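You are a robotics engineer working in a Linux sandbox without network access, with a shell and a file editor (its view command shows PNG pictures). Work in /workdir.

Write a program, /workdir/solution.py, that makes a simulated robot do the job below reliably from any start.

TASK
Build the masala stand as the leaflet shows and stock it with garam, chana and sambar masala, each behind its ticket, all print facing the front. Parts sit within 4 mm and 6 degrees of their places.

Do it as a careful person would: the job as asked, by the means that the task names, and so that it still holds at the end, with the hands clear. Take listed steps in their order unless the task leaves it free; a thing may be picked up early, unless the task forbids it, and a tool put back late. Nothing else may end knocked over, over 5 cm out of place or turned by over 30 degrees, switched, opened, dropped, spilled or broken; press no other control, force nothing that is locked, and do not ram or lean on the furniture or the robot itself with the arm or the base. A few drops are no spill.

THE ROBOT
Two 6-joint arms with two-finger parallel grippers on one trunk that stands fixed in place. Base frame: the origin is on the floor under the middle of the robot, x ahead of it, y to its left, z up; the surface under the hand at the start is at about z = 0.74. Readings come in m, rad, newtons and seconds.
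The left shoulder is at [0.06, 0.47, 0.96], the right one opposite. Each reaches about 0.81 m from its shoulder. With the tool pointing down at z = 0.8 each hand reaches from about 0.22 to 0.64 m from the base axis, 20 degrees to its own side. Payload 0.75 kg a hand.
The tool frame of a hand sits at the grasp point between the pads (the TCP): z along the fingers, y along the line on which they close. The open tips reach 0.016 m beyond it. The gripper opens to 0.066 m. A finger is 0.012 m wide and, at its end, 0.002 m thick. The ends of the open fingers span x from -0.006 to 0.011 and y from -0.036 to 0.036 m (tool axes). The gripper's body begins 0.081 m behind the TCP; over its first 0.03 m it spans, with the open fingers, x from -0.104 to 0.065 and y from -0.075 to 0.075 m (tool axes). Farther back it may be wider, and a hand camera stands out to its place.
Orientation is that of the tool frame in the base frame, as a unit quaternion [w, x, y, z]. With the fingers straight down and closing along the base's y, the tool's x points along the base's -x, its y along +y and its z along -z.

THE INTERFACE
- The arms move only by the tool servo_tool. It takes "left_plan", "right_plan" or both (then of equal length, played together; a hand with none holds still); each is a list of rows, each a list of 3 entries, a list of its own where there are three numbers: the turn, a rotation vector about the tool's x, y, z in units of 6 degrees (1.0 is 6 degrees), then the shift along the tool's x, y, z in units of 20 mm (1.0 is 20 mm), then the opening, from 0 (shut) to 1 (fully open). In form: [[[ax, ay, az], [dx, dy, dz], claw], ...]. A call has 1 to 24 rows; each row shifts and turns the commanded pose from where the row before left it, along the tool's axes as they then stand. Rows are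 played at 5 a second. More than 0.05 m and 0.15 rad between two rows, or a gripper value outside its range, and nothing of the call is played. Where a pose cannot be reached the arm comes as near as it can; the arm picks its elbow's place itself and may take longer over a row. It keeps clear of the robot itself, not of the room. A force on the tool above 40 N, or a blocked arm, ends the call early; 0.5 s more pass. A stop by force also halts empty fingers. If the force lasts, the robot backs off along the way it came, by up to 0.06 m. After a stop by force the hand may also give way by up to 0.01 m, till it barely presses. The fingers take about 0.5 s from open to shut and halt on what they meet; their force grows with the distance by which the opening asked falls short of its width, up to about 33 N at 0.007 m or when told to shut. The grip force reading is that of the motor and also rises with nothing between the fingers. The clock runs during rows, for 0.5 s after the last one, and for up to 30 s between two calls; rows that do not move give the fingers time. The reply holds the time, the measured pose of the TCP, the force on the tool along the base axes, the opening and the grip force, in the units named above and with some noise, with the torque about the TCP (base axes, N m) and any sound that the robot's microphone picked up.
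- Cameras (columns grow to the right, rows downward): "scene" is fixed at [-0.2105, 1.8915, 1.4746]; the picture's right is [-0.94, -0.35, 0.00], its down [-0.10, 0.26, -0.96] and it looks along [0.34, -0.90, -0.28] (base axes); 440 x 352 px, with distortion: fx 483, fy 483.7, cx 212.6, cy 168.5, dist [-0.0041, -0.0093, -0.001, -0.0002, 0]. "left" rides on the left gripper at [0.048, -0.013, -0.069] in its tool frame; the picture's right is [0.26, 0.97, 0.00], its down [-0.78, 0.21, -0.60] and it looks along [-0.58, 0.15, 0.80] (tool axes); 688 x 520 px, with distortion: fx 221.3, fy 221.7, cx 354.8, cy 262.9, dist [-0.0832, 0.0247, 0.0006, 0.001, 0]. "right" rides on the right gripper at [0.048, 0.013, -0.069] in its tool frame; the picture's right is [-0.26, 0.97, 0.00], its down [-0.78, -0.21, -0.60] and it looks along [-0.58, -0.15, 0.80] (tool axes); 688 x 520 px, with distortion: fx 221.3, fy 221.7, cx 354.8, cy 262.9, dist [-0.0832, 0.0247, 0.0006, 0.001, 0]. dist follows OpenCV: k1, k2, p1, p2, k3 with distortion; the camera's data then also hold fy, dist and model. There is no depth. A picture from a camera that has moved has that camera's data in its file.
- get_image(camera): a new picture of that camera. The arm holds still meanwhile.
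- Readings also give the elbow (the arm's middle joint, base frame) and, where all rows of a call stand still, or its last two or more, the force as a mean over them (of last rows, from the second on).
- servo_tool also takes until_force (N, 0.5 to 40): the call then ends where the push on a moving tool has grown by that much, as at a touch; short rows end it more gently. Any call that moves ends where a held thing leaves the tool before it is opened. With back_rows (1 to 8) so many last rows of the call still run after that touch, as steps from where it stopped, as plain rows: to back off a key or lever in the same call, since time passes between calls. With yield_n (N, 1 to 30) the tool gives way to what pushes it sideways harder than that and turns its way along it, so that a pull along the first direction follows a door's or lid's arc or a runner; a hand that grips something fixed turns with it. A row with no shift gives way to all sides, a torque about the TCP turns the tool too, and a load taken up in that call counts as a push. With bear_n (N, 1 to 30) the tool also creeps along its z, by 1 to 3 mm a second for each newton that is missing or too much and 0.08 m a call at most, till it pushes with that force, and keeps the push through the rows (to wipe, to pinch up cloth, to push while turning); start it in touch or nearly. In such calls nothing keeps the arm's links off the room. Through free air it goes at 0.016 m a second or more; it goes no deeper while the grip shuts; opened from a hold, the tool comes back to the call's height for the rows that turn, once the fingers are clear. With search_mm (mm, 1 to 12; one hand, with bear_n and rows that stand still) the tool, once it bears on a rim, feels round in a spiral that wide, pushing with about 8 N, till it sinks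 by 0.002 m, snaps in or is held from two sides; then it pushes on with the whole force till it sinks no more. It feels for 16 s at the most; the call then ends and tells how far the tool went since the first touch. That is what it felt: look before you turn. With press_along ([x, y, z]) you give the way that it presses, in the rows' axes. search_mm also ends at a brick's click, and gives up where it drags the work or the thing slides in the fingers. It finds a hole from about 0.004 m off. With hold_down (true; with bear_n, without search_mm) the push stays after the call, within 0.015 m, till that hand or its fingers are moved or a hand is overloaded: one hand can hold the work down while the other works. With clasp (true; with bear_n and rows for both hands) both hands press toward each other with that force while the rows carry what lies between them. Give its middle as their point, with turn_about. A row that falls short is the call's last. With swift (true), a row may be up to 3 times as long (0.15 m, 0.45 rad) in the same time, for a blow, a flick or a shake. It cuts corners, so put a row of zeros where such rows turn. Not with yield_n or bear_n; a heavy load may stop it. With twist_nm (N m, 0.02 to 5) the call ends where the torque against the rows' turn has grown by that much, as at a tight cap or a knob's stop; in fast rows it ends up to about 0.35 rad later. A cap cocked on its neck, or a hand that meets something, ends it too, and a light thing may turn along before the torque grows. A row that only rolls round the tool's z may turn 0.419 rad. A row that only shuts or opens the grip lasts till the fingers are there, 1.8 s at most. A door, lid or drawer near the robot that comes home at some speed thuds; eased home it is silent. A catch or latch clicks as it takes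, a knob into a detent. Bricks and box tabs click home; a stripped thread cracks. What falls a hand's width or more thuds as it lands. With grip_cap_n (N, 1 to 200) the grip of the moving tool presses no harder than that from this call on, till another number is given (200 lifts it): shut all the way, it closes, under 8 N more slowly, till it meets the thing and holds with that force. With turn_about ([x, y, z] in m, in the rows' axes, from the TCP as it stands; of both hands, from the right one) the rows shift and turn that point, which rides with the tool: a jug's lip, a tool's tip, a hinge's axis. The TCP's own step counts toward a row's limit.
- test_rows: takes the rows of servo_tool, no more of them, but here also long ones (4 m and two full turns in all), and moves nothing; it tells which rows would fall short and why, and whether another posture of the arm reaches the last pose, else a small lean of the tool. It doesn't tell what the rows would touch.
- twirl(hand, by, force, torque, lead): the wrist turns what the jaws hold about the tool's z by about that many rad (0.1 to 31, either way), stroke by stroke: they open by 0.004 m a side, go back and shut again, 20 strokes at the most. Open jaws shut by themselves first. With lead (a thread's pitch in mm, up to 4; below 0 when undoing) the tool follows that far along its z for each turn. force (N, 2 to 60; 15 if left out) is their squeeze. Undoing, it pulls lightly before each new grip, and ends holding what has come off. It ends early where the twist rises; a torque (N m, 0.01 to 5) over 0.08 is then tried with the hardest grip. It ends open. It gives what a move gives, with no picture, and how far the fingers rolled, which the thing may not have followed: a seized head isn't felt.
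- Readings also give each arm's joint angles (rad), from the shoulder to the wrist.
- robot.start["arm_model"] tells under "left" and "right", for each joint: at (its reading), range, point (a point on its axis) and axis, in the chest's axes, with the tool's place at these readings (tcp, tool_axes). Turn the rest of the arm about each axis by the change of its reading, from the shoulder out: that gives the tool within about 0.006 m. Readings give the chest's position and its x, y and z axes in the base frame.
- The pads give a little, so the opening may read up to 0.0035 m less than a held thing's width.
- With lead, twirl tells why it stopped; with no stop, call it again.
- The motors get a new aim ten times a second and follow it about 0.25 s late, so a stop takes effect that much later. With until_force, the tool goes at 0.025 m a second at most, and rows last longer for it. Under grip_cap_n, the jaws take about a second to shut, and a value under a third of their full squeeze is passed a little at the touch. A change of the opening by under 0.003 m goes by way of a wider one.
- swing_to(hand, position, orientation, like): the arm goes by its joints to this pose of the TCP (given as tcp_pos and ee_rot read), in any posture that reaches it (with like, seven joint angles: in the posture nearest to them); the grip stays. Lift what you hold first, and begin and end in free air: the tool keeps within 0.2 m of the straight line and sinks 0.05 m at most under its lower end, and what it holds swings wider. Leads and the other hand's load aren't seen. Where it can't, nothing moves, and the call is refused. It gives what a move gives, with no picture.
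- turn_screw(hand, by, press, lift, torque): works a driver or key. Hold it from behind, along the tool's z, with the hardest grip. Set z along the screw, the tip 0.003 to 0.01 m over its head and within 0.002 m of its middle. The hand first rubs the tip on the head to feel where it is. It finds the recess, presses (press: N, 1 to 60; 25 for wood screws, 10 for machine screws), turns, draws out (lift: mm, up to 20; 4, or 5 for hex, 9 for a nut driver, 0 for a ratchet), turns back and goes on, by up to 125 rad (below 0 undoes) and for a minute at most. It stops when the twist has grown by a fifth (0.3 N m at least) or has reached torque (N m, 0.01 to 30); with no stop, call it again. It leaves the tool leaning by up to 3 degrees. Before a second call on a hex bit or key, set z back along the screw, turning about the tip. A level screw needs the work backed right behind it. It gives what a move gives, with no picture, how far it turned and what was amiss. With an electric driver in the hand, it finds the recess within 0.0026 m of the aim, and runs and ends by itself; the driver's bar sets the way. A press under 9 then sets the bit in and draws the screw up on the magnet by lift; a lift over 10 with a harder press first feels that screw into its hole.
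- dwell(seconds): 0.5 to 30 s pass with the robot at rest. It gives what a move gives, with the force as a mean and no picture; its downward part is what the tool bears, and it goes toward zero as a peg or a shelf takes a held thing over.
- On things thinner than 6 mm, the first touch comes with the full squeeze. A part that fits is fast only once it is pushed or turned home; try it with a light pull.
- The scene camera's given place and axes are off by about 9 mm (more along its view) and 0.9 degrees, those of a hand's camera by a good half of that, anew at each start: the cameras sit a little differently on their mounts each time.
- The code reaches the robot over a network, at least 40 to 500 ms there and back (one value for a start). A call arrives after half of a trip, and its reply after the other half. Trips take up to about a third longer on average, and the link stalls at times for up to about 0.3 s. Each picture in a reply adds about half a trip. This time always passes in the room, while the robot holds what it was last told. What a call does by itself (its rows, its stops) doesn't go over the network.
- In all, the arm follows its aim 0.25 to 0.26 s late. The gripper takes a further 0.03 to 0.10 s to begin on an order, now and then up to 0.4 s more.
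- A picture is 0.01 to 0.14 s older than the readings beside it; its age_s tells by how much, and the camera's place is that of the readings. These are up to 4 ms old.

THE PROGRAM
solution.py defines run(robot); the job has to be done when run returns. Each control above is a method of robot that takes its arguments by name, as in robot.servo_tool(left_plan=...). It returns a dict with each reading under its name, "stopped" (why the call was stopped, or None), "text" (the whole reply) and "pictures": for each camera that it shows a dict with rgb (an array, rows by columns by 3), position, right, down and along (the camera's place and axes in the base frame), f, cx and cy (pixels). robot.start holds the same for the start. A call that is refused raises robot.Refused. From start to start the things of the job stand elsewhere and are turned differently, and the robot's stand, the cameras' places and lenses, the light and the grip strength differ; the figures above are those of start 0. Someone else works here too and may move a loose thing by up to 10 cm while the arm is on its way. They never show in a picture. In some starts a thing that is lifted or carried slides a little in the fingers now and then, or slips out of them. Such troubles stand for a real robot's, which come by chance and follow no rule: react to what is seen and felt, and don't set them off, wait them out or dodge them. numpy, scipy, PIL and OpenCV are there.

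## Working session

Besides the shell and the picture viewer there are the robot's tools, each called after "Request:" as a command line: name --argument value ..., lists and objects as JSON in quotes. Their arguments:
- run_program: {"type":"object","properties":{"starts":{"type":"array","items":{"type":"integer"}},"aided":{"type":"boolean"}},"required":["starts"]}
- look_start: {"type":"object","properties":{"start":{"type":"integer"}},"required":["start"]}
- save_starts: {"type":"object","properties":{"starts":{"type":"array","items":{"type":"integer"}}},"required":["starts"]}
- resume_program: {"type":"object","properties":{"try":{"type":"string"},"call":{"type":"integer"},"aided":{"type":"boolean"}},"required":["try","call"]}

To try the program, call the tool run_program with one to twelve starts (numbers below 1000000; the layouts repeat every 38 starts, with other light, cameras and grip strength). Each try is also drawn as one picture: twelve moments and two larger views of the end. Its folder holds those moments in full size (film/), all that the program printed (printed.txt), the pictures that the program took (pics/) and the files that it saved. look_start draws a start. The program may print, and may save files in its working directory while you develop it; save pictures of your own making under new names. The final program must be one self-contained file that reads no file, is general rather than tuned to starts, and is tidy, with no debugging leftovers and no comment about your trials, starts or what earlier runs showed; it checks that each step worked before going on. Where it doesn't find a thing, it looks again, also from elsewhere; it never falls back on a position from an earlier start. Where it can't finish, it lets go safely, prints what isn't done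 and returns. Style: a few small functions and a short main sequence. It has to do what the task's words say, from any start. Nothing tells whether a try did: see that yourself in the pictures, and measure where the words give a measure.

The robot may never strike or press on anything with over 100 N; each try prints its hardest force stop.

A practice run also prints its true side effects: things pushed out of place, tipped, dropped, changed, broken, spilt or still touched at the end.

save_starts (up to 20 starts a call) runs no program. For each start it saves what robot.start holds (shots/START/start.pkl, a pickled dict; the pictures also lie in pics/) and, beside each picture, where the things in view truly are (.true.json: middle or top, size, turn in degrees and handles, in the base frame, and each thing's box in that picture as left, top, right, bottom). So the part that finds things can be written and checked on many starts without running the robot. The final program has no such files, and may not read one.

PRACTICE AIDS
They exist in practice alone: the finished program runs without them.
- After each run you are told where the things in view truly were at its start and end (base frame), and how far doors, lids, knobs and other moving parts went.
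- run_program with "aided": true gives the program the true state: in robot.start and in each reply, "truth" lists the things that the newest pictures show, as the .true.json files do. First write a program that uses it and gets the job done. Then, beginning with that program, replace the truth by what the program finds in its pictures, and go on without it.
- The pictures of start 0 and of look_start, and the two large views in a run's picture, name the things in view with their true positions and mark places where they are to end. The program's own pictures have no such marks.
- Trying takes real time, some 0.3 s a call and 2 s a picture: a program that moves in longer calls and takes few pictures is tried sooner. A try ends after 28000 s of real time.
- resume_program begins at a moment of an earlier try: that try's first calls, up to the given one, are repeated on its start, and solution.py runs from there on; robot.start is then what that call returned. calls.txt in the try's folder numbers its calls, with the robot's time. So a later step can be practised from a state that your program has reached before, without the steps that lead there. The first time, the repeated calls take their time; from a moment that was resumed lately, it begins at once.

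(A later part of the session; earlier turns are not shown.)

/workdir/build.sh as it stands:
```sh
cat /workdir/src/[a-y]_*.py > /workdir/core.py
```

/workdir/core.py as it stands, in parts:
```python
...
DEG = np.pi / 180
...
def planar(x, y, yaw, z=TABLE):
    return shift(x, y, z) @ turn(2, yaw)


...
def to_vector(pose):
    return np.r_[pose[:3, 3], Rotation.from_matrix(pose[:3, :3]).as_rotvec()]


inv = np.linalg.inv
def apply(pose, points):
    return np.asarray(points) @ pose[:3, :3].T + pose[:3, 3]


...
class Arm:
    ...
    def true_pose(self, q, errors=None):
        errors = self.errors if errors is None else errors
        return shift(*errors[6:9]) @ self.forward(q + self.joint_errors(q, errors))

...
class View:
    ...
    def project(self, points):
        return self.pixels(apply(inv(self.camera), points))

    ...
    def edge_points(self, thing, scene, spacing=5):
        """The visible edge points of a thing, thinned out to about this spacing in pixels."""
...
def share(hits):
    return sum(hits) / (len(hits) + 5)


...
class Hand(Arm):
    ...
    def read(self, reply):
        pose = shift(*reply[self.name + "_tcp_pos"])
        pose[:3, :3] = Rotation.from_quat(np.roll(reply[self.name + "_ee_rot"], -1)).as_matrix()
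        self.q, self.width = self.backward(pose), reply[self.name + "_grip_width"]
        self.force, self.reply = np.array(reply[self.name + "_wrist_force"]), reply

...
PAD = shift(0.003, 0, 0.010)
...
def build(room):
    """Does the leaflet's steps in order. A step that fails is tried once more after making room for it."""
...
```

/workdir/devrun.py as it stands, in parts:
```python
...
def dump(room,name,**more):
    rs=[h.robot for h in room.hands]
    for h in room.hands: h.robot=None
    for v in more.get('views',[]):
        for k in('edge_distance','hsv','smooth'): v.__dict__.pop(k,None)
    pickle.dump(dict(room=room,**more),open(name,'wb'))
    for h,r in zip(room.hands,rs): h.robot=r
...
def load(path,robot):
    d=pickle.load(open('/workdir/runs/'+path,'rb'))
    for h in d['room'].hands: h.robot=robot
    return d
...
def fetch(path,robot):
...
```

```bash
cd /workdir && cat src/k_*.py
```

```text
# ---------------------------------------------------------------- watching

ADRIFT = spread(2.5, 2.5, 0.5, 0.5)
IN_GRIP = np.r_[0.003, 0.0004, 0.003, np.array([0.2, 3, 0.2]) * DEG]
COARSE = (8, 6, 4, 3, 2, 1.5)


def landmarks_for(room, hands, doubtful=None):
    """The resting things near these hands, without one that is in doubt and what rides on it."""
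    return [thing for thing in room.resting() if not thing.rides(doubtful)
            and any(np.linalg.norm((thing.pose - hand.pose @ hand.mount)[:3, 3]) < 0.6 for hand in hands)]


def align(room, views, spreads, landmarks):
    """Fits the cameras and the named things to the pictures, while the landmarks stay put."""
    hits = adjust(views, dict.fromkeys(landmarks, FIXED) | spreads, room.scene(), COARSE, ADRIFT)
    for view in views:
        view.drift, view.slack = view.camera @ inv(view.arm.camera_pose(view.q)), np.zeros(6)
    return hits


def second_guess(room, thing, views, freedom, reach):
    """Keeps the pose of a thing unless a wider search finds one that fits clearly better; returns how well it fits."""
    others = scan(thing, views, room.scene(), reach, reach / 8, np.arange(-24, 25, 3) * DEG, 5)[:2]
    return best_fit(thing, views, room.scene(), [(thing.pose, FIXED, 0.16 / (1 + len(views)) + 0.03)] + [(pose, freedom, 0) for pose in others])


def squared(shape, local):
    """The pose of a part in the hand, once the pads have brought it into their middle."""
    axis = np.abs(local[1, :3]).argmax()
    normal = local[:3, axis] * np.sign(local[1, axis])
    local = PAD @ from_vector(np.r_[0, 0, 0, Rotation.align_vectors([(0, 1, 0)], [normal])[0].as_rotvec()]) @ inv(PAD) @ local
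    return shift(y=-apply(local, shape.middle)[1]) @ local


def observe(room, hands, spreads=None, landmarks=None):
    """Takes a picture with each hand, and fits the hands, their loads and the named things to them."""
    views = [hand.look() for hand in hands]
    loads = [hand.held for hand in hands if hand.held]
    for thing in loads:
        thing.local = squared(thing.shape, thing.local)
    hits = align(room, views, dict.fromkeys(loads, IN_GRIP) | (spreads or {}), landmarks or landmarks_for(room, hands))
    note("observe", views=views, room=room, hits=hits)
    for thing in loads:
        before = thing.local
        fit = second_guess(room, thing, views, IN_GRIP, 0.016)
        note("slid", before=before, thing=thing, fit=fit)
    return hits


def leeway(thing):
    """What may have shifted about a part that rests somewhere."""
    if not thing.carrier:
        return {thing: ON_TABLE}
    return {thing: IN_RACK} | leeway(thing.carrier)


def check_place(room, hands, thing):
    """Looks whether a resting part, or what it rests in, is still where it was."""
    lowest, before = thing.lowest, thing.pose
    observe(room, hands, leeway(thing))
    fit = second_guess(room, lowest, [hand.view for hand in hands], ON_TABLE, 0.024)
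    note(f"place {thing.name} {fit:.2f}", error=to_vector(inv(before) @ thing.pose))
    if fit < 0.42:
        raise Trouble(f"the {lowest.name} is not where it was", lowest)
    if np.linalg.norm(thing.pose[:3, 3] - before[:3, 3]) > 0.008:
        raise Trouble(f"the {lowest.name} has shifted")


def look_over(room, thing, doubtful):
    """Pictures of a thing's place from above; things near it that have been nudged are fitted anew."""
    place = np.r_[apply(thing.pose, thing.shape.middle)[:2], TABLE + 0.03]
    views = [view for hand in room.hands if not hand.held for view in views_of(room, hand, place, 10)]
    for other, hits in align(room, views, {}, [other for other in room.resting() if not other.rides(doubtful)]).items():
        if not other.carrier and len(hits) > 100 and gap_from(apply(inv(other.pose), place[None]), other.shape, 1) < 0.15:
            second_guess(room, other, views, ON_TABLE, 0.024)
    return views


def find_again(room, thing):
    """Looks for a thing that has been moved or has fallen."""
    views, before = look_over(room, thing, thing), thing.pose
    stood = not thing.carrier and np.allclose(thing.pose[2, 2:], (1, TABLE), atol=0.001)
    found = stood and thing.name in KINDS and relocate(thing, views, room.things) or thing.shape in PINCHES and trace(thing, views, room.resting())
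    note(f"relocated {thing.name} {found} on {thing.carrier and thing.carrier.name} tilt {np.arccos(thing.pose[2, 2].clip(-1, 1)) / DEG:.0f}", error=to_vector(inv(before) @ thing.pose), views_all=views)
    if not found:
        raise Trouble(f"the {thing.name} is not to be seen", thing)
    if stood and thing.shape in PRINTS and thing.pose[2, 2] > 0.9:
        read_print(room, thing, views)


def send_witness(room, hand, lowest):
    """Sends the other hand to where its camera sees the held part go down to this pose."""
    thing, other = hand.held, room.other(hand)
    low = Thing(thing.name, thing.shape, shift(z=0.01) @ lowest)
    later = [Thing("hand", *solid) for solid in hand.solids(hand.solve(low.pose @ thing.grasp), hand.width)]
    scene = [each for each in room.things if each is not thing] + later
    around = Obstacles(room.fixtures + room.things + later + hand.body())
    score, q = vantage(other, low, scene, around, lambda *sight: min(clearness(*sight), 2.5))
    note(f"witness {score:.2f}")
    if q is not other.q:
        room.travel(other, q)


# ---------------------------------------------------------------- handling parts

HAND_ROOM = Shape(brick(170, 170, 1))


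def firmest(thing):
    """The hardest that a part may be squeezed, by one hand or by both together."""
    return 26 if thing.shape is BOX else FULL_SQUEEZE


def take(hand, thing, squeeze):
    """Shuts the fingers on a part, which they bring into their middle."""
    hand.grip(0, squeeze)
    local = inv(hand.pose) @ thing.pose
    if abs(hand.width + 0.001 - span(thing.shape, inv(local))) > 0.003:
        raise Trouble(f"the fingers did not close on the {thing.name} (opening {hand.width / MM:.0f} mm)", thing)
    thing.carrier, thing.local, hand.held = hand, squared(thing.shape, local), thing


def climb(room, hand, tool, load, least):
    """How far above this tool pose the hand gets its load clear of what is around, as far as it can reach up."""
    around = room.obstacles(hand, [load[0]], alone=True)
    rise = least
    while rise < 0.16 and not around.clear([(load[0].shape, shift(z=rise) @ tool @ load[1])], 0.025) \
            and np.isfinite(hand.strain(shift(z=rise + 0.01) @ tool, 0.5)):
        rise += 0.01
    return rise


def reach_for(room, hand, thing, grasp, opening):
    """Brings the open fingers around a resting part."""
    hand.grip(opening)
    room.travel(hand, hand.solve(thing.pose @ grasp @ BACK_OFF))
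    check_place(room, [hand], thing)
    for back in (0.03, 0.022, 0):
        hand.glide(thing.pose @ grasp @ shift(z=-back), 0.008)
    check_place(room, [hand], thing)
    if np.linalg.norm((inv(thing.pose @ grasp) @ hand.pose)[:3, 3]) > 0.002:
        hand.glide(thing.pose @ grasp)
    note("at grasp", error=to_vector(inv(thing.pose @ grasp) @ hand.pose))


def ease_out(hand, rack):
    """Draws a ticket out of its slot, swaying it and leaning it toward the rack's middle so that it does not jam."""
    start = hand.held.pose
    lean = -(inv(start) @ rack.pose)[1, 3] / 0.04 / 0.095
    poses = [start @ shift(0, 0.0015 * (-1) ** (k // 2), z) @ turn(0, lean * (z + 0.003)) for k, z in enumerate(np.linspace(0, 0.014, 12))]
    hand.follow(hand.solve(inv(hand.drift) @ np.array(poses) @ hand.held.grasp), free=False)


def came_along(room, hand, rack, hung):
    """Whether wood shows in place of the table just where the rack would be if it hung on the held part."""
    observe(room, [hand], landmarks=landmarks_for(room, [hand], rack))
    view, line = hand.view, np.linspace(-0.9, 0.9, 15)
    eye = view.camera[:3, 3]
    rays = apply(hand.held.pose @ hung, block(line, line, [1]) / MM * rack.shape.high) - eye
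    ground = eye + rays * (TABLE - eye[2]) / rays[:, 2:].clip(None, -0.01)
    wood = sample(view.coloured("wood"), view.project(ground))[view.visible(ground, room.scene())]
    note(f"rack {wood.sum() / (len(wood) + 10):.2f} {len(wood)}")
    return wood.sum() > 0.36 * (len(wood) + 10)


def pick(room, hand, thing, station, grasp):
    """Takes up a resting part. If its rack comes along, both are put back."""
    opening, rack = station.access(hand, grasp).opening, thing.carrier
    reach_for(room, hand, thing, grasp, opening)
    if abs(grasp[1, 2]) > 0.5:
        hand.glide(shift(z=-0.011 if thing.shape is TICKET else -0.003) @ thing.pose @ grasp, 0.003, free=False)
    thing.homes.append(copy.copy(thing))
    take(hand, thing, firmest(thing))
    low, rise = hand.pose, climb(room, hand, hand.pose, (thing, thing.local), station.rise)
    hung = rack and inv(thing.pose) @ rack.pose
    racked = rack and rack.name in RACKED and hung[2, 2] > 0.9
    if racked and thing.shape is TICKET:
        ease_out(hand, rack)
    hand.glide(shift(z=rise) @ low)
    if racked and came_along(room, hand, rack, hung):
        hand.glide(shift(z=0.002) @ low, 0.005, free=False)
        let_go(room, hand, opening, rack)
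        thing.local = thing.homes[-1].local
        raise Trouble(f"the {rack.name} came along", rack)


def swing(room, box, hand, grasp, way):
    """Pinches one end of a box lightly, and slides it round on the table."""
    reach_for(room, hand, box, grasp, FULL_WIDTH)
    hand.grip(0, 10)
    note("hooked", error=to_vector(inv(box.pose @ grasp) @ hand.pose))
    hand.follow(hand.solve(inv(hand.drift) @ box.pose @ way[1:] @ grasp), free=False)
    note("swung", error=to_vector(inv(box.pose @ way[-1] @ grasp) @ hand.pose))
    box.local = box.pose @ way[-1]
    hand.grip(FULL_WIDTH)
    hand.glide(hand.pose @ BACK_OFF)
    find_again(room, box)


def carry(room, hand, station):
    thing = hand.held
    tool = station.pose @ thing.grasp
    room.travel(hand, hand.solve(shift(z=climb(room, hand, tool, (thing, thing.local), station.rise)) @ tool))


def let_go(room, hand, opening, carrier):
    thing = hand.held
    thing.put(thing.pose, carrier)
    hand.held = None
    hand.grip(opening)
    hand.glide(hand.pose @ BACK_OFF)


def set_down(room, hand, station):
    """Stands the held part on the table."""
    thing = hand.held
    opening = station.access(hand, thing.grasp, least=0.001).opening
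    carry(room, hand, station)
    observe(room, [hand])
    hand.glide(shift(z=0.015) @ station.pose @ thing.grasp)
    hand.glide(shift(z=-0.004) @ station.pose @ thing.grasp, 0.005, free=False)
    note("down", error=to_vector(inv(station.pose) @ thing.pose))
    let_go(room, hand, opening, None)
    thing.local = planar(*place_of(thing.pose))
    observe(room, [hand], leeway(thing))
    note("set", error=to_vector(inv(station.pose) @ thing.pose))


def hand_over(room, giver, grasp):
    """Passes the held part to the other hand, which takes it in this grasp."""
    thing, taker = giver.held, room.other(giver)
    pose = meeting(room, thing, {giver: thing.grasp, taker: grasp})
    room.travel(giver, giver.solve(pose @ thing.grasp))
    observe(room, [giver])
    taker.grip(span(thing.shape, grasp) + 0.024)
    room.travel(taker, taker.solve(thing.pose @ grasp @ BACK_OFF))
    for last in (BACK_OFF, np.eye(4), np.eye(4)):
        taker.glide(thing.pose @ grasp @ last)
        observe(room, [taker], landmarks=[thing])
        note("meet", error=to_vector(inv(thing.pose @ grasp @ last) @ taker.pose))
    giver.grip(0, firmest(thing) / 2)
    take(taker, thing, firmest(thing) / 2)
    giver.held = None
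    giver.grip(giver.width + 0.025)
    taker.grip(0, firmest(thing))
    giver.glide(giver.pose @ BACK_OFF)


def bring(room, things, stations, loose=()):
    """Gets one of these parts into a hand that can set it on one of its stations, moving loose parts if need be; returns hand and station."""
    for _ in range(12):
        held = [thing for thing in things if thing.carrier in room.hands]
        best = cheapest(plan(room, thing, stations(thing), () if held else loose) for thing in held or things)
        note(f"plan {best.cost:.1f} " + best.thing.name + " " + "".join(hand.name[0] for hand, _ in best.chain) + "".join(" !" + thing.name for thing in best.blockers), chain=best.chain)
        if not best.chain and not held:
            best = cheapest([best] + [plan_swing(room, thing, loose) for thing in things if thing.shape is BOX and not thing.carrier])
        if best.blockers:
            zones = [(HAND_ROOM, planar(*apply(tool, (0, 0, -back))[:2], 0)) for tool in best.tools for back in (0, 0.12, 0.24)]
            persist(room, park, best.blockers[0], zones)
        elif isinstance(best, Swing):
            swing(room, best.thing, best.hand, best.grasp, best.way)
        elif best.source:
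            pick(room, best.chain[0][0], best.thing, best.source, best.chain[0][1])
        elif len(best.chain) > 1:
            hand_over(room, best.chain[0][0], best.chain[1][1])
        elif best.chain:
            return best.chain[0][0], best.target
        elif held and loose:
            park(room, held[0])
        else:
            break
    raise Stuck(f"no way is found to bring the {things[0].name}")


def park(room, thing, zones=(), loose=(), place=None):
    """Stands a part aside, off the zones, till it is due on the base at this place."""
    place = place_of(room.base.pose) if place is None else place
    set_down(room, *bring(room, [thing], lambda _: parking(room, thing, list(zones), place), loose))


def pull(room, hand, wall, grasp, way):
    """Pinches a wall of the base and slides the base along the way, for as long as the grip holds and nothing is in the way."""
    base, opening, lag = room.base, wall[3] * MM + 0.02, np.zeros(3)
    hand.grip(opening)
    room.travel(hand, hand.solve(shift(z=0.05) @ base.pose @ grasp))
    check_place(room, [hand], base)
    hand.glide(shift(z=0.012) @ base.pose @ grasp)
    check_place(room, [hand], base)
    hand.glide(shift(z=-0.004) @ base.pose @ grasp, 0.004, free=False)
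    hand.grip(0)
    for last, place in zip([place_of(base.pose), *way], [*way, way[-1]]):
        goal, start, before = planar(*place) @ grasp, hand.pose, base.pose
        places = np.array([place_of(before), place_of(planar(*place) @ inv(planar(*last)) @ before)])
        gaps = [base_gap(places, thing) for thing in room.things if thing is not base and not thing.carrier]
        if any(then < min(0, now - 0.001) for now, then in gaps):
            note("in the way")
            break
        stopped = hand.glide(shift(*lag) @ shift(z=-0.003) @ goal, 0.006, free=False)
        base.local = planar(*place_of(hand.pose @ inv(start) @ before))
        observe(room, [hand], leeway(base))
        second_guess(room, base, [hand.view], ON_TABLE, 0.024)
        lag = (lag + 0.5 * (goal - base.pose @ grasp)[:3, 3] * (1, 1, 0)).clip(-0.025, 0.025)
        note("pulled", error=to_vector(inv(planar(*place)) @ base.pose))
        if stopped or hand.width < 0.006 or np.linalg.norm((hand.pose - base.pose @ grasp)[:2, 3]) > 0.015:
            break
    hand.glide(hand.pose, free=False)
    hand.grip(opening)
    hand.glide(shift(z=0.05) @ hand.pose)
    find_again(room, base)
```

```bash
cd /workdir && cat src/l_*.py src/m_*.py src/y_*.py; cat t31.py
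```

```text
# ---------------------------------------------------------------- seating parts

def sweep(hand, goal, height, size):
    """Lowers the held part from this height to its goal, swaying it so that it finds its way in."""
    phase = np.arange(1, 23) / 22 * 2 * np.pi
    sways = size * np.c_[0.8 * np.sin(phase), np.sin(3 * phase)]
    poses = [goal @ shift(x, y, z) @ hand.held.grasp for (x, y), z in zip(sways, np.interp(phase, (0, 1, 5), (height, height, 0)))]
    hand.follow(hand.solve(inv(hand.drift) @ np.array(poses)), free=False)


def watch_seat(room, seat):
    observe(room, room.hands, {seat.bearer.part: spread(0.5, 0, 0, 0.2)} if seat.bearer else {}, room.base.group(room.things))


def hover(room, hand, seat):
    """Holds the part just over its seat, as exactly as the pictures tell."""
    thing = hand.held
    goal = lambda: seat.goal(room.base, thing.pose) @ shift(x=seat.aside + seat.lead)
    for _ in range(3):
        for height in (seat.depth + 0.013, seat.depth + 0.007):
            hand.glide(goal() @ shift(z=height) @ thing.grasp, 0.004)
        watch_seat(room, seat)
        error = to_vector(inv(goal()) @ thing.pose)
        note("hover", error=error)
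        if np.abs(error[:2]).max() < 0.0017 and np.abs(error[3:]).max() < 1.5 * DEG:
            return


def sink(room, hand, seat, floor):
    """Lowers the held part to this height over its seat in short steps, swaying it where it catches; returns whether it got there."""
    thing, stuck, bias = hand.held, 0, np.zeros(3)
    offset = lambda: to_vector(inv(seat.goal(room.base, thing.pose)) @ thing.pose)
    while stuck < 5:
        height = offset()[2]
        target = np.array([(seat.aside + seat.lead) * (height > seat.depth - 0.008), 0,
                           max(height - (0.007 if stuck else 0.009), floor - (0.001 if floor else 0.003))])
        goal = seat.goal(room.base, thing.pose) @ shift(*target - bias)
        if stuck:
            sweep(hand, goal, height + 0.001 - target[2], 0.002 + 0.0005 * stuck)
        else:
            hand.glide(goal @ thing.grasp, 0.003, free=False)
        note("sweep" if stuck else "down", error=offset(), bias=bias)
        stuck = stuck + 1 if offset()[2] > height - 0.003 else 0
        miss = offset()[:3] - target
        bias = (bias + 0.5 * (miss - miss.clip(-0.001, 0.001)) * (1, 1, not stuck)).clip(-0.004, 0.004)
        if stuck or offset()[2] < floor + 0.002:
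            watch_seat(room, seat)
            note("stuck" if stuck else "there", error=offset())
            if abs(offset()[4]) > 6 * DEG:
                break
            if offset()[2] < floor + (0.002 if floor else 0.0045):
                return True
    seat.aside = np.clip(seat.aside + 0.0015 * np.sign(offset()[4]), -0.003, 0.003)
    return False


def lower(room, hand, seat):
    """Lowers the held part into its seat, or else lifts it out again."""
    hover(room, hand, seat)
    high = hand.pose
    if not all(sink(room, hand, seat, floor) for floor in [seat.depth - 0.012] * (seat.shape is BOX) + [seat.drop]):
        hand.glide(shift(z=high[2, 3] + seat.rise - seat.depth - hand.pose[2, 3]) @ hand.pose)
        raise Trouble(f"the {hand.held.name} does not go in")


def sits(room, seat, thing):
    middle = shift(*thing.shape.middle)
    error = to_vector(inv(seat.goal(room.base, thing.pose) @ middle) @ thing.pose @ middle)
    note("sits", error=error)
    return np.linalg.norm(error[:3]) < 0.0038 and np.linalg.norm(error[3:]) < 5.5 * DEG


def check_seated(room, seat, thing):
    """Looks where a part that was let go has come to rest."""
    observe(room, room.hands, landmarks=[other for other in room.base.group(room.things) if other is not thing])
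    goal = seat.goal(room.base, thing.pose)
    trials = [(goal, spread(1.5, 0, 0, 1), 0.1), (goal, LOOSE, 0), (thing.pose, LOOSE, 0)]
    fit = best_fit(thing, [hand.view for hand in room.hands], room.scene(), trials)
    note(f"left {fit:.2f}", error=to_vector(inv(goal) @ thing.pose))
    if fit < 0.4 or not sits(room, seat, thing):
        raise Trouble(f"the {thing.name} does not sit in its place", thing)


def insert(room, seat, things):
    """Brings one of the parts to the seat and sets it in."""
    hand, station = bring(room, things, lambda thing: seat.stations(room, thing), room.loose())
    thing, opening = hand.held, station.access(hand, hand.held.grasp, least=0.001).opening
    carry(room, hand, station)
    thing.homes.append(Thing(thing.name, thing.shape, inv(room.base.pose) @ station.pose, room.base))
    send_witness(room, hand, station.pose)
    check_place(room, room.hands, room.base)
    note("above", error=to_vector(inv(seat.goal(room.base, thing.pose)) @ thing.pose))
    lower(room, hand, seat)
    let_go(room, hand, opening, room.base)
    check_seated(room, seat, thing)
    return thing


def fill(room, seat):
    """Sees to it that a part sits in the seat. One that already lies on the stand goes first."""
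    taken = [other.part for step in room.steps for other in step]
    spare = [thing for thing in room.named(seat.name) if thing not in taken]
    astray = [thing for thing in spare if thing.carrier is room.base]
    seat.part = next((thing for thing in astray if sits(room, seat, thing)), None) or insert(room, seat, astray or spare)


def inspect(room):
    """Looks the whole stand over, and counts as empty each seat whose part is no longer in it."""
    views = look_over(room, room.base, None)
    hits = align(room, views, {}, room.base.group(room.things))
    note("inspect " + " ".join(f"{thing.name[:3]}:{share(hit):.2f}/{len(hit)}" for thing, hit in hits.items()), views_all=views)
    for seat in itertools.chain(*room.steps):
        if share(hits[seat.part]) < 0.4 and len(hits[seat.part]) > 60:
            if trace(seat.part, views, room.resting()) and not sits(room, seat, seat.part):
                seat.part = None


# ---------------------------------------------------------------- the job

def recover(room, thing):
    """Draws empty hands back from what they are near, and looks for a thing that has gone astray."""
    for hand in room.hands:
        if not hand.held and not room.obstacles(hand).clear(hand.solids(hand.q, hand.width), 0.02):
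            if hand.opening == 0 and hand.width > 0.002:
                hand.grip(hand.width + 0.015)
            hand.glide(hand.pose @ BACK_OFF)
    if thing and thing.carrier not in room.hands:
        find_again(room, thing)


def persist(room, step, *arguments):
    """Does a step, and starts it over after a fresh look when something goes wrong."""
    trouble = None
    for _ in range(5):
        try:
            if trouble:
                recover(room, trouble.thing)
            return step(room, *arguments)
        except Trouble as newest:
            note("TROUBLE " + str(newest))
            trouble = newest
    raise Stuck(trouble)


def attempt(room, step, *arguments):
    """Does a step if it can be done; otherwise frees the hands and returns why not."""
    try:
        persist(room, step, *arguments)
    except Stuck as reason:
        note("TROUBLE STUCK " + str(reason))
        free_hands(room)
        return reason


def free_hands(room):
    """Stands aside what the hands still hold, or at least lays it down."""
    for hand in room.hands:
        try:
            if hand.held:
                persist(room, park, hand.held)
        except Stuck:
            if hand.held:
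                persist(room, lay_down, hand)


def lay_down(room, hand):
    """Lowers the held part onto whatever is below it."""
    if thing := hand.held:
        hand.glide(shift(z=TABLE - bounds(thing.shape, thing.pose)[0][2]) @ hand.pose, free=False, until_force=10)
        let_go(room, hand, hand.width + 0.015, None)
        raise Trouble(f"the {thing.name} was laid down", thing)


def place_base(room):
    """Draws the base to where the arms reach all its seats, clearing its way first."""
    for _ in range(6):
        choice = stretch_at(room, place_of(room.base.pose)) > EASY_REACH + 0.015 and choose_pull(room)
        note(f"stretch {stretch_at(room, place_of(room.base.pose))[0]:.3f}")
        if not choice:
            return
        hand, wall, grasp, way, loose = choice
        note(f"pull {hand.name} {wall} to {way[-1].round(3).tolist()} {stretch_at(room, way[-1])[0]:.3f} {[thing.name for thing in loose]}")
        for thing in loose:
            persist(room, park, thing, [(BASE, planar(*place)) for place in way[::-3]], (), way[-1])
        pull(room, hand, wall, grasp, way)


def prepare(room):
    """Brings the base within reach, and stands nearer those boxes that could not be fetched past the stocked stand."""
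    attempt(room, place_base)
    for box in [thing for thing in room.loose() if thing.shape is BOX]:
        later, goals = foresee(room, box, place_of(room.base.pose))
        if not plan(later, box, goals).chain and not plan_swing(later, box).hand:
            note("gather")
            attempt(room, park, box, (), room.loose())


def do_step(room, step):
    """Fills the seats of one step, the farthest first; returns why some are still empty."""
    reasons = []
    for seat in sorted(step, key=lambda seat: -farthest(room, seat, place_of(room.base.pose)[None])[0]):
        if not seat.part:
            note("seat", seat=seat)
            reasons.append(attempt(room, fill, seat))
    return any(reasons) and max(reasons, key=bool)


def build(room):
    """Does the leaflet's steps in order. A step that fails is tried once more after making room for it."""
    for step in room.steps:
        if do_step(room, step):
            prepare(room)
            if reason := do_step(room, step):
                raise reason


def withdraw(room):
    try:
        free_hands(room)
        for hand in room.hands:
            persist(room, Room.rest, hand)
    except (Stuck, room.hands[0].robot.Refused) as reason:
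        print(f"The hands are not clear: {reason}.")


def run(robot):
    room = Room(robot)
    note("start", room=room)
    try:
        persist(room, survey)
        prepare(room)
        build(room)
        persist(room, inspect)
        build(room)
    except (Stuck, robot.Refused) as reason:
        missing = [seat.name for step in room.steps for seat in step if not seat.part]
        print(f"Stopped because {reason}. Not in place: {', '.join(missing)}.")
    withdraw(room)


def note(*words, **more):
    NOTE(*words, **more)


def NOTE(*words, **more):
    pass
"""whole job on a kinematic fake: real planning and routes, no pictures"""
from dv import *
import core,sys,traceback
from fake import Fake
ROUTE=Hand.route;STOP='stop' in sys.argv
def go(s,verbose=False):
    room=planroom(s);robot=room.hands[0].robot;out=[];t0=time.time()
    pic=robot.start['pictures']
    for h in room.hands: h.view=View(h,pic[h.name],.066)
    def NOTE(what,chain=None,seat=None,**k):
        w=what.split()
        if verbose: print(what,seat and seat.name,f'{time.time()-t0:.0f}',flush=True)
        if w[0]=='plan' and not any(h.held for h in room.hands): out.append(('' if SEAT[0]==' '.join(x for x in w[2:] if x in SEAT[0].split()) else w[2]+':')+''.join(x for x in w[3:] if x!='ticket')+(f'({w[1]})' if float(w[1])>12 else ''))
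        if w[0] in('TROUBLE','swung','in','gather'): out.append('['+what+']')
        if w[0]=='stretch': out.append(w[1])
        if w[0]=='witness' and float(w[1])<1.2: out.append('w'+w[1])
        if seat:
            if seat.name!=SEAT[0] and seat.name in('rail','post','sign','divider') or SEAT[0]=='rail': out.append('|'+seat.name[0].upper())
            SEAT[0]=seat.name
    SEAT=[''];core.NOTE=NOTE
    for n in('came_along','observe','check_place','find_again','second_guess'): setattr(core,n,lambda *a,**k:None)
    def follow(h,path,free=True,**k):
        assert all(np.isfinite(q).all() for q in path)
        h.q=path[-1];h.order=h.forward(h.q)
    Hand.follow=follow
    def route(h,goal,obs):
        try:
            t=time.time();r=ROUTE(h,goal,obs)
            if time.time()-t>2.5: out.append(f'<{time.time()-t:.0f}s,{len(r)}>')
            return r
        except Trouble:
            load=h.held and (h.held.shape,h.held.local)
            nr=lambda q:{t.name:round(g*1e3) for t,g in sorted(obs.near(h.solids(q,h.width,load),.025),key=lambda x:-x[1])}
            if len(SEEN)<3: SEEN.append(1);print('  noway',SEAT[0],[f.name for f in traceback.extract_stack()[-6:-1]],h.name,h.held and h.held.name,(h.pose[:3,3]).round(2).tolist(),h.q.round(2).tolist(),nr(h.q),'->',h.true_pose(goal)[:3,3].round(2).tolist(),goal.round(2).tolist(),nr(goal),'other',room.other(h).pose[:3,3].round(2).tolist(),flush=True)
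            if STOP: raise KeyError
            raise
    Hand.route=route;SEEN=[]
    def grip(h,o,sq=0): h.opening=min(o,.066);h.width=h.opening or .02
    Hand.grip=grip
    def take(h,t,sq):
        h.width=span(t.shape,inv(t.pose)@h.pose)
        t.put(t.pose,h);h.held=t
    core.take=take
    core.check_seated=lambda room,seat,t:t.put(seat.goal(room.base,t.pose),room.base)
    try:
        prepare(room);build(room);withdraw(room)
    except (Trouble,Stuck,KeyError) as e: out.append('FAILED')
    print(s,*[k+(f'x{n}' if (n:=len(list(g)))>1 and k[0]=='[' else (' '+k)*(n-1)) for k,g in itertools.groupby(out)],f'{time.time()-t0:.0f}s',flush=True)
    return room
if __name__=='__main__':
    for s in [a for a in sys.argv[1:] if a!='stop']:
        try: go(int(s.strip('v')),'v' in s)
        except Exception: traceback.print_exc(limit=-2);break
```

```bash
cd /workdir && sh build.sh && export OMP_NUM_THREADS=1 && (timeout 250 python t31.py 5 11 17 > o1.txt 2>&1 & timeout 250 python t31.py 8 14 23 > o2.txt 2>&1; wait; cat o1.txt o2.txt | cut -c1-400 | head -30); cat dv.py | head -50; cat dig.sh lines.sh
```

```text
5 0.734 l r 0.566 |D r r rl rl |R r |S r w0.56 r w0.47 r w0.73 l l w0.99 l l l rl lr lrl(12.9) (inf) [swung] l w1.08 |P r w0.54 rl w0.15 |S l 29s
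11 0.715 r r 0.582 0.574 l 0.565 |D r rl r rl |R rlrl(20.9) |C r w0.56 r w0.56 rl w0.85 l r l l l l w1.12 (inf) [swung] l l l |P r w0.49 r |S r 60s
17 0.754 r l 0.581 |D rlr(13.0) rlr(12.8) rl r |R l |G rlrl(17.8) w0.94 rlrl(17.3) w0.74 rlr(12.7) w0.70 l l l r l l lr (inf) [swung] lr l |P r w0.25 r w1.13 |S r 81s
8 0.792 l r 0.551 |D rl r r r |R r |S r w0.66 r w1.12 r w1.06 l l l l l l l l rl |P rl w0.19 r |S l 23s
14 0.759 l r 0.554 |D rl rl r r |R r |S l w0.78 r w0.64 r w0.79 l l l l l l l (inf) [swung] l rl |P rl w0.08 r |S l 45s
23 0.701 l r 0.555 |D r rl rl rl |R rl |S r w0.61 l w0.52 l w0.72 l l l w1.15 l l w0.97 l w0.84 lr l w0.88 rl w1.04 |P r rl w0.05 |S l 30s
from core import *
import pickle,glob,time,re
from mont import mont
np.set_printoptions(precision=1,suppress=True,linewidth=200)
def shots(run,s):
    L=pickle.load(open(f'/workdir/runs/{run:03d}_start{s}/log.pkl','rb'));out=[];truth={}
    for e in L:
        for t in (e['r'].get('truth') or []): truth.setdefault((t['name'],tuple(np.round(t['centre'],2))),t)
        if e['kind']=='pic': out.append((e['h'],e['r']['pictures'][e['h']],r[e['h']+'_grip_width']))
        else: r=e['r']
    return out,list(truth.values())
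def tpose(t): return planar(t['centre'][0],t['centre'][1],t['yaw']*DEG,t['foot_top_z'][0])
def dots(im,uv,c,scale=1,r=12):
    for u in uv: cv2.circle(im,tuple(np.round(((u+.5)*scale-.5)*16).clip(-1e5,1e5).astype(int)),r,c,-1,cv2.LINE_AA,4)
def overlay(v,things,scale=1,mask=True,spacing=3):
    im=v.rgb.copy()
    if mask: im[v.free==0]=im[v.free==0]//2+np.uint8([0,0,70])
    im=cv2.resize(im,None,fx=scale,fy=scale,interpolation=cv2.INTER_CUBIC)
    for k,t in enumerate(things):
        P,_=v.edge_points(t,things,spacing/scale);dots(im,v.project(P),[(0,255,255),(0,255,0),(255,255,255),(255,0,255)][k%4],scale)
    return im
def calibrated(run,s,verbose=False):
  S,truth=shots(run,s)
  base=Thing('base',BASE,tpose([t for t in truth if 'base' in t['name']][0]));T0=base.pose.copy();arms=[];good=[];allv=[];walls=[]
  for h,side in (('left',1),('right',-1)):
    a=Arm(h,side);arms.append(a);W=[View(a,p,w) for hh,p,w in [x for x in S if x[0]==h][:2]];a.mount,g=fit_mount(a,W);walls.append(W)
    V=[View(a,p,w) for hh,p,w in S if hh==h][2:];allv+=V
    for v in V:
        sh,P=lock_on(base,v,[d*DEG for d in (-8,-4,0,4,8)])
        if sh>.75:
            v.slack=to_vector(inv(v.camera)@base.pose@inv(P)@v.camera);v.place();good.append(v)
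  r=adjust(good,{base:np.array([1e-4,1e-4,1e-7,1e-7,1e-7,.005])},arms=arms,radii=(3,3,2,2,1.5,1.5))
  for v in allv: v.place();v.__dict__.pop('edge_distance',None)
  return arms,allv,base,truth,walls
def surveyed(s):
    d=pickle.load(open(sorted(glob.glob(f'/workdir/runs/*_start{s}/survey.pkl'))[-1],'rb'))
    for h in d['room'].hands: h.__dict__.setdefault('way',np.zeros(6))
    return d
COL=dict(garam=(255,60,60),chana=(255,220,0),sambar=(0,220,0),other=(150,100,255),base=(200,110,110),sign=(255,160,0),rail=(255,255,200))
def chart(things,title='',k=330,extra=(),table=None):
    im=np.zeros((int(.8*k),int(1.7*k),3),np.uint8)
    px=lambda P:np.c_[(.85-P[:,1])*k,(.95-P[:,0])*k].round().astype(np.int32)
    for y in(.47,-.47): cv2.circle(im,tuple(px(np.array([[.06,y]]))[0].tolist()),int(.6*k),(50,50,90),1)
    if table is not None: cv2.polylines(im,[px(np.array([(table[0][i],table[1][j]) for i,j in((0,0),(0,1),(1,1),(1,0))]))],True,(120,120,120))
    for t in [*things,*extra]:
        c=(0,255,255) if t in extra else COL.get(t.name,(200,160,100));cv2.polylines(im,[cv2.convexHull(px(apply(t.pose,t.shape.corners)))],True,c)
        if t.name in('base','sign',*LANES): cv2.polylines(im,[px(apply(t.pose,[(0,t.shape.low[1],0),(0,t.shape.low[1]-.015,0)]))],False,c)
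    cv2.putText(im,str(title),(5,18),0,.55,(255,255,255));return im

SH={'base':BASE,'divider':DIVIDER,'ticket':TICKET,'post':POST,**{k:v[0] for k,v in KINDS.items()}}
#!/bin/sh
# digest of a run's log: sh dig.sh RUN [from] [to]
grep -E "TROUBLE|!!|====|stretch|pull |Trace|DONE|slid|reloc|left |hooked|swung|Stopped|not clear|in the way|Error|plan .*(!|[lr][lr])|gather|fallen" runs/$1/printed.txt | awk -v a=${2:-0} -v b=${3:-99999} '($1+0>=a && $1+0<=b) || $1+0==0' | sed 's/TRUE.*//; s/||.*//; s/stopped in row//; s/; the commanded.*//' | cut -c1-110 | awk '!s[$0]++' | awk '{ if ($2=="====") printf "\n%s %s %s %s %s %s", $1,$3,$4,$5,$6,$7; else if ($2=="left") printf " => %s %s(%s,%s,%s)", $1,$3,$4,$5,$6; else printf "\n    %s", $0 }'; echo
awk -v a=$2 -v b=$3 '$1+0>=a && $1+0<=b' runs/$1/printed.txt | grep -E "hover|stuck|down|sweep|slid|above|left|TROUBLE|!!|witness|plan|at grasp|meet" | sed -E "s/TRUE.*[ ;]([a-z]+\(${4:-[-0-9]+},[^;]*).*/T \1/; s/ [lr]:w/ w/; s/  +/ /g" | cut -c1-150
```

```bash
cd /workdir && cat > tail_dev.py <<'EOF'


# ---------------------------------------------------------------- development only
import pickle, sys, time, traceback, types
np.set_printoptions(precision=1, suppress=True, linewidth=200)
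LIMIT_CALLS, LIMIT_S = 1700, 6000
class Enough(BaseException): pass
class Rec:
    def __init__(s,robot): s._r=robot;s.start=robot.start;s.Refused=robot.Refused;s.log=[('start',{},robot.start)];s.t0=time.time()
    def __getattr__(s,n):
        def call(**k):
            if len(s.log)>LIMIT_CALLS or time.time()-s.t0>LIMIT_S: raise Enough()
            r=getattr(s._r,n)(**k);s.log.append((n,k,{a:b for a,b in r.items() if a!='pictures'}))
            if r.get('stopped') or heard(r): print(len(s.log)-1,'!!',r.get('stopped'),heard(r),flush=True)
            return r
        return call
    def truth(s): return next((r['truth'] for n,k,r in s.log[::-1] if r.get('truth')),[])
    def save(s,name='calls.pkl'): pickle.dump(s.log,open(name,'wb'))
def fmt(e): return ' '.join(f'{x:.1f}' for x in e[:3]*1e3)+' | '+' '.join(f'{x:.1f}' for x in e[3:]/DEG)
def overlay(v,things):
    im=v.rgb.copy()
    for k,t in enumerate(things):
        for u in v.project(v.edge_points(t,things,6)[0]): cv2.circle(im,tuple(np.round(u*16).clip(-1e5,1e5).astype(int)),12,[(0,255,255),(0,255,0),(255,255,255),(255,0,255)][k%4],-1,cv2.LINE_AA,4)
    return im[::-1,::-1,::-1]
def watch(room,pics=True):
    n=[0];t0=time.time()
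    def tell(what,views=(),hits=None,error=None,chain=None,seat=None,before=None,thing=None,fit=None,views_all=None,bias=None,**k):
        robot=room.hands[0].robot;s=f'{len(robot.log)-1:3d} {what}'
        if what=='slid':
            if np.abs(before-thing.local).max()<1e-4: return
            s+=f' {thing.name} {fit:.2f} '+fmt(to_vector(inv(thing.pivot)@inv(before)@thing.local@thing.pivot))
        if seat:
            TRUEWORD[0]=seat.name.split()[-1];s=f'{len(robot.log)-1:3d} ==== {seat.name} {seat.local[:2,3]*1e3} t={time.time()-t0:.0f} cpu={time.process_time():.0f}';keep(room,f'k{len(robot.log)-1}')
        if views_all is not None and what!='surveyed':
            for k,view in enumerate(views_all): cv2.imwrite(f'r{len(robot.log)-1:04d}_{k}.jpg',overlay(view,room.things))
        if views: n[0]+=1;s=f'{len(robot.log)-1:3d} o{n[0]}'
        for view in views:
            if pics: cv2.imwrite(f'o{n[0]:03d}{view.arm.name[0]}.jpg',overlay(view,room.things))
            d=to_vector(inv(view.arm.true_pose(view.q))@view.arm.pose)*1e3
            s+=f' {view.arm.name[0]} d{np.linalg.norm(d[:3]):.0f}/{np.linalg.norm(d[3:]):.0f}'
        if hits: s+=' '+' '.join(f'{t.name[:4]}{"*"*(t.carrier in room.hands)}:{share(h):.2f}/{len(h)}' for t,h in hits.items() if t.carrier in room.hands or t.name=='base' and len(h)>20 or len(h)>40 and share(h)<.45)
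        if error is not None: s+=' '+fmt(error)
        if bias is not None: s+=' b '+fmt(np.r_[bias,0,0,0]).split('|')[0]
        if what=='surveyed' or what.startswith(('stretch','inspect','TROUBLE')): keep(room,f'{"t" if what[0]=="T" else "k"}{len(robot.log)-1}')
        if chain: s+=' '+' '.join(f'({(g@PAD)[0,3]*1e3:.0f},{(g@PAD)[2,3]*1e3:.0f},{np.degrees(np.arccos(-g[2,2].clip(-1,1))):.0f},cam{"up" if g[2,0]>0 else "dn"})' for h,g in chain)
        if error is not None: s+=' '+' '.join(f'{h.name[0]}:w{h.width*1e3:.1f} F'+','.join(f'{x:.0f}' for x in h.force) for h in room.hands if h.held or h.opening==0)
        if what.split()[0] in('hover','left','stuck') and robot.log[-1][2].get('truth'): s+='  TRUE '+true_rel(robot,TRUEWORD[0])
        if what.startswith('TROUBLE'): s+=' || '+' '.join(str(r['stopped'])+str(heard(r)) for _,_,r in robot.log[-3:] if r.get('stopped') or heard(r))
        print(s,flush=True)
    def safe(*a,**k):
        try: tell(*a,**k)
        except Exception: print('note failed',a,traceback.format_exc(limit=-1))
    globals()['NOTE']=safe
TRUEWORD=['divider']
def as_core():
    core=sys.modules['core']=types.ModuleType('core');core.__dict__.update(globals())
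    for v in(Thing,Room,Hand,Arm,View,Seat,Shape): v.__module__='core'
def keep(room,name):
    passes,room.passes=room.passes,{}
    saved=[(h.robot,h.reply,h.__dict__.get('view')) for h in room.hands]
    for h in room.hands: h.robot=None;h.reply=None;h.view=None
    names={id(v):k for k,v in globals().items() if isinstance(v,Shape)}
    class P(pickle.Pickler):
        def persistent_id(s,o): return names.get(id(o)) if isinstance(o,Shape) else None
    try: P(open(name+'.pkl','wb')).dump(room)
    finally:
        room.passes=passes
        for h,r in zip(room.hands,saved): h.robot,h.reply,h.view=r
def heard(r): return [l for l in r['text'].split('\n') if any(w in l for w in('went','sound','click','thud','hear','micro'))]
def true_rel(robot,name):
    T=robot.truth();b=next((t for t in T if 'stand base' in t['name']),None)
    if b is None: return 'no base in truth'
    B=inv(planar(*b['centre'][:2],b['yaw']*DEG));out=[]
    for t in T:
        p=apply(B,t['centre'])*1e3
        if name in t['name'] and abs(p[0])<170 and abs(p[1])<135: out.append(f"{t['name'].split()[-1]}({p[0]:.0f},{p[1]:.0f}) foot {t['foot_top_z'][0]*1e3-740:.0f} top {t['foot_top_z'][1]*1e3-740:.0f} yaw {(t['yaw']-b['yaw']+180)%360-180:.0f} tilt {t['tilt']}")
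    return '; '.join(out)
job=run
def run(robot):
    robot=Rec(robot);as_core();cv2.setNumThreads(1)
    globals()['NOTE']=lambda what,room=None,**k: watch(room)
    try:
        job(robot);print(len(robot.log)-1,'DONE')
    except (Exception,Enough): traceback.print_exc(file=sys.stdout)
    robot.save()
    print(' '*2500)
EOF
cat > mk.sh <<'EOF'
cd /workdir; sh build.sh; cat core.py tail_dev.py > solution.py
EOF
sh mk.sh; cp -r src src_032; cat fake.py | head -40; python - <<'EOF'
import sys,os,pickle
os.makedirs('/tmp/x',exist_ok=True);os.chdir('/tmp/x')
g={'__name__':'sol'}
exec(open('/workdir/solution.py').read(),g)
class R:
    start=pickle.load(open('/workdir/shots/0/start.pkl','rb'))
    class Refused(Exception): pass
r=g['Rec'](R());g['as_core']()
room=g['Room'](r);g['watch'](room);g['note']('seat',seat=room.steps[0][0]);print(os.listdir('.'))
EOF
cd /workdir; python - <<'EOF'
import shutil,os
from devrun import *
os.makedirs('runs/zz',exist_ok=True);shutil.copy('/tmp/x/k0.pkl','runs/zz/k0.pkl');print(fetch('zz/k0',None).steps[0][0].name);shutil.rmtree('runs/zz')
EOF
df -h /workdir | tail -1; free -m; ls runs | tail -20 | tr '\n' ' '
```

```text
from dv import *
class Fake:
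    class Refused(Exception): pass
    def __init__(s,start=0):
        s.start=pickle.load(open(f'/workdir/shots/{start}/start.pkl','rb'));s.T={};s.w={'left':.066,'right':.066};s.rows=0
        for h in s.w:
            T=shift(*s.start[h+'_tcp_pos']);T[:3,:3]=Rotation.from_quat(np.roll(s.start[h+'_ee_rot'],-1)).as_matrix();s.T[h]=T
    def servo_tool(s,**k):
        for h in s.w:
            for a,d,g in k.get(h+'_plan',[]):
                assert np.linalg.norm(a)*6*DEG<=.15 and np.linalg.norm(d)*.02<=.05 and 0<=g<=1
                s.T[h]=s.T[h]@from_vector(np.r_[np.array(d)*.02,np.array(a)*6*DEG]);s.w[h]=g*.066;s.rows+=1
        r={'stopped':None}
        for h in s.w: r.update({h+'_tcp_pos':s.T[h][:3,3],h+'_ee_rot':np.roll(Rotation.from_matrix(s.T[h][:3,:3]).as_quat(),1),h+'_grip_width':s.w[h],h+'_wrist_force':[0,0,0]})
        return r
if __name__=='__main__':
    r=Fake();room=Room(r)
    for h in room.hands[::-1]: room.travel(h,room.stance(h,*WALL_VIEW))
    for h in room.hands:
        for st in SURVEY:
            q=room.stance(h,*st);t=time.time();n=r.rows;room.travel(h,q);print(h.name,h.within_limits(q),q.round(2).tolist(),r.rows-n,round(time.time()-t,2))
    Hand.look=lambda s:print(s.name,s.pose[:3,3].round(2).tolist(),s.q.round(2).tolist(),r.rows)
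    for p in ((.55,0,.78),(.72,-.24,.78)):
      for h in room.hands: base_views(room,h,np.array(p))
  0 ==== divider [-138.    2.] t=0 cpu=1
['k0.pkl']
divider
/dev/vda        252G  6.2G   75G   8% /
               total        used        free      shared  buff/cache   available
Mem:            3984         433        3228          13         553        3551
Swap:              0           0           0
029_start68 029_start74 030_start106 030_start112 030_start77 030_start78 030_start89 030_start96 031_start106 031_start114 031_start118 031_start119 031_start123 031_start124 031_start125 031_start128 031_start130 031_start131 031_start135 031_start77 
```

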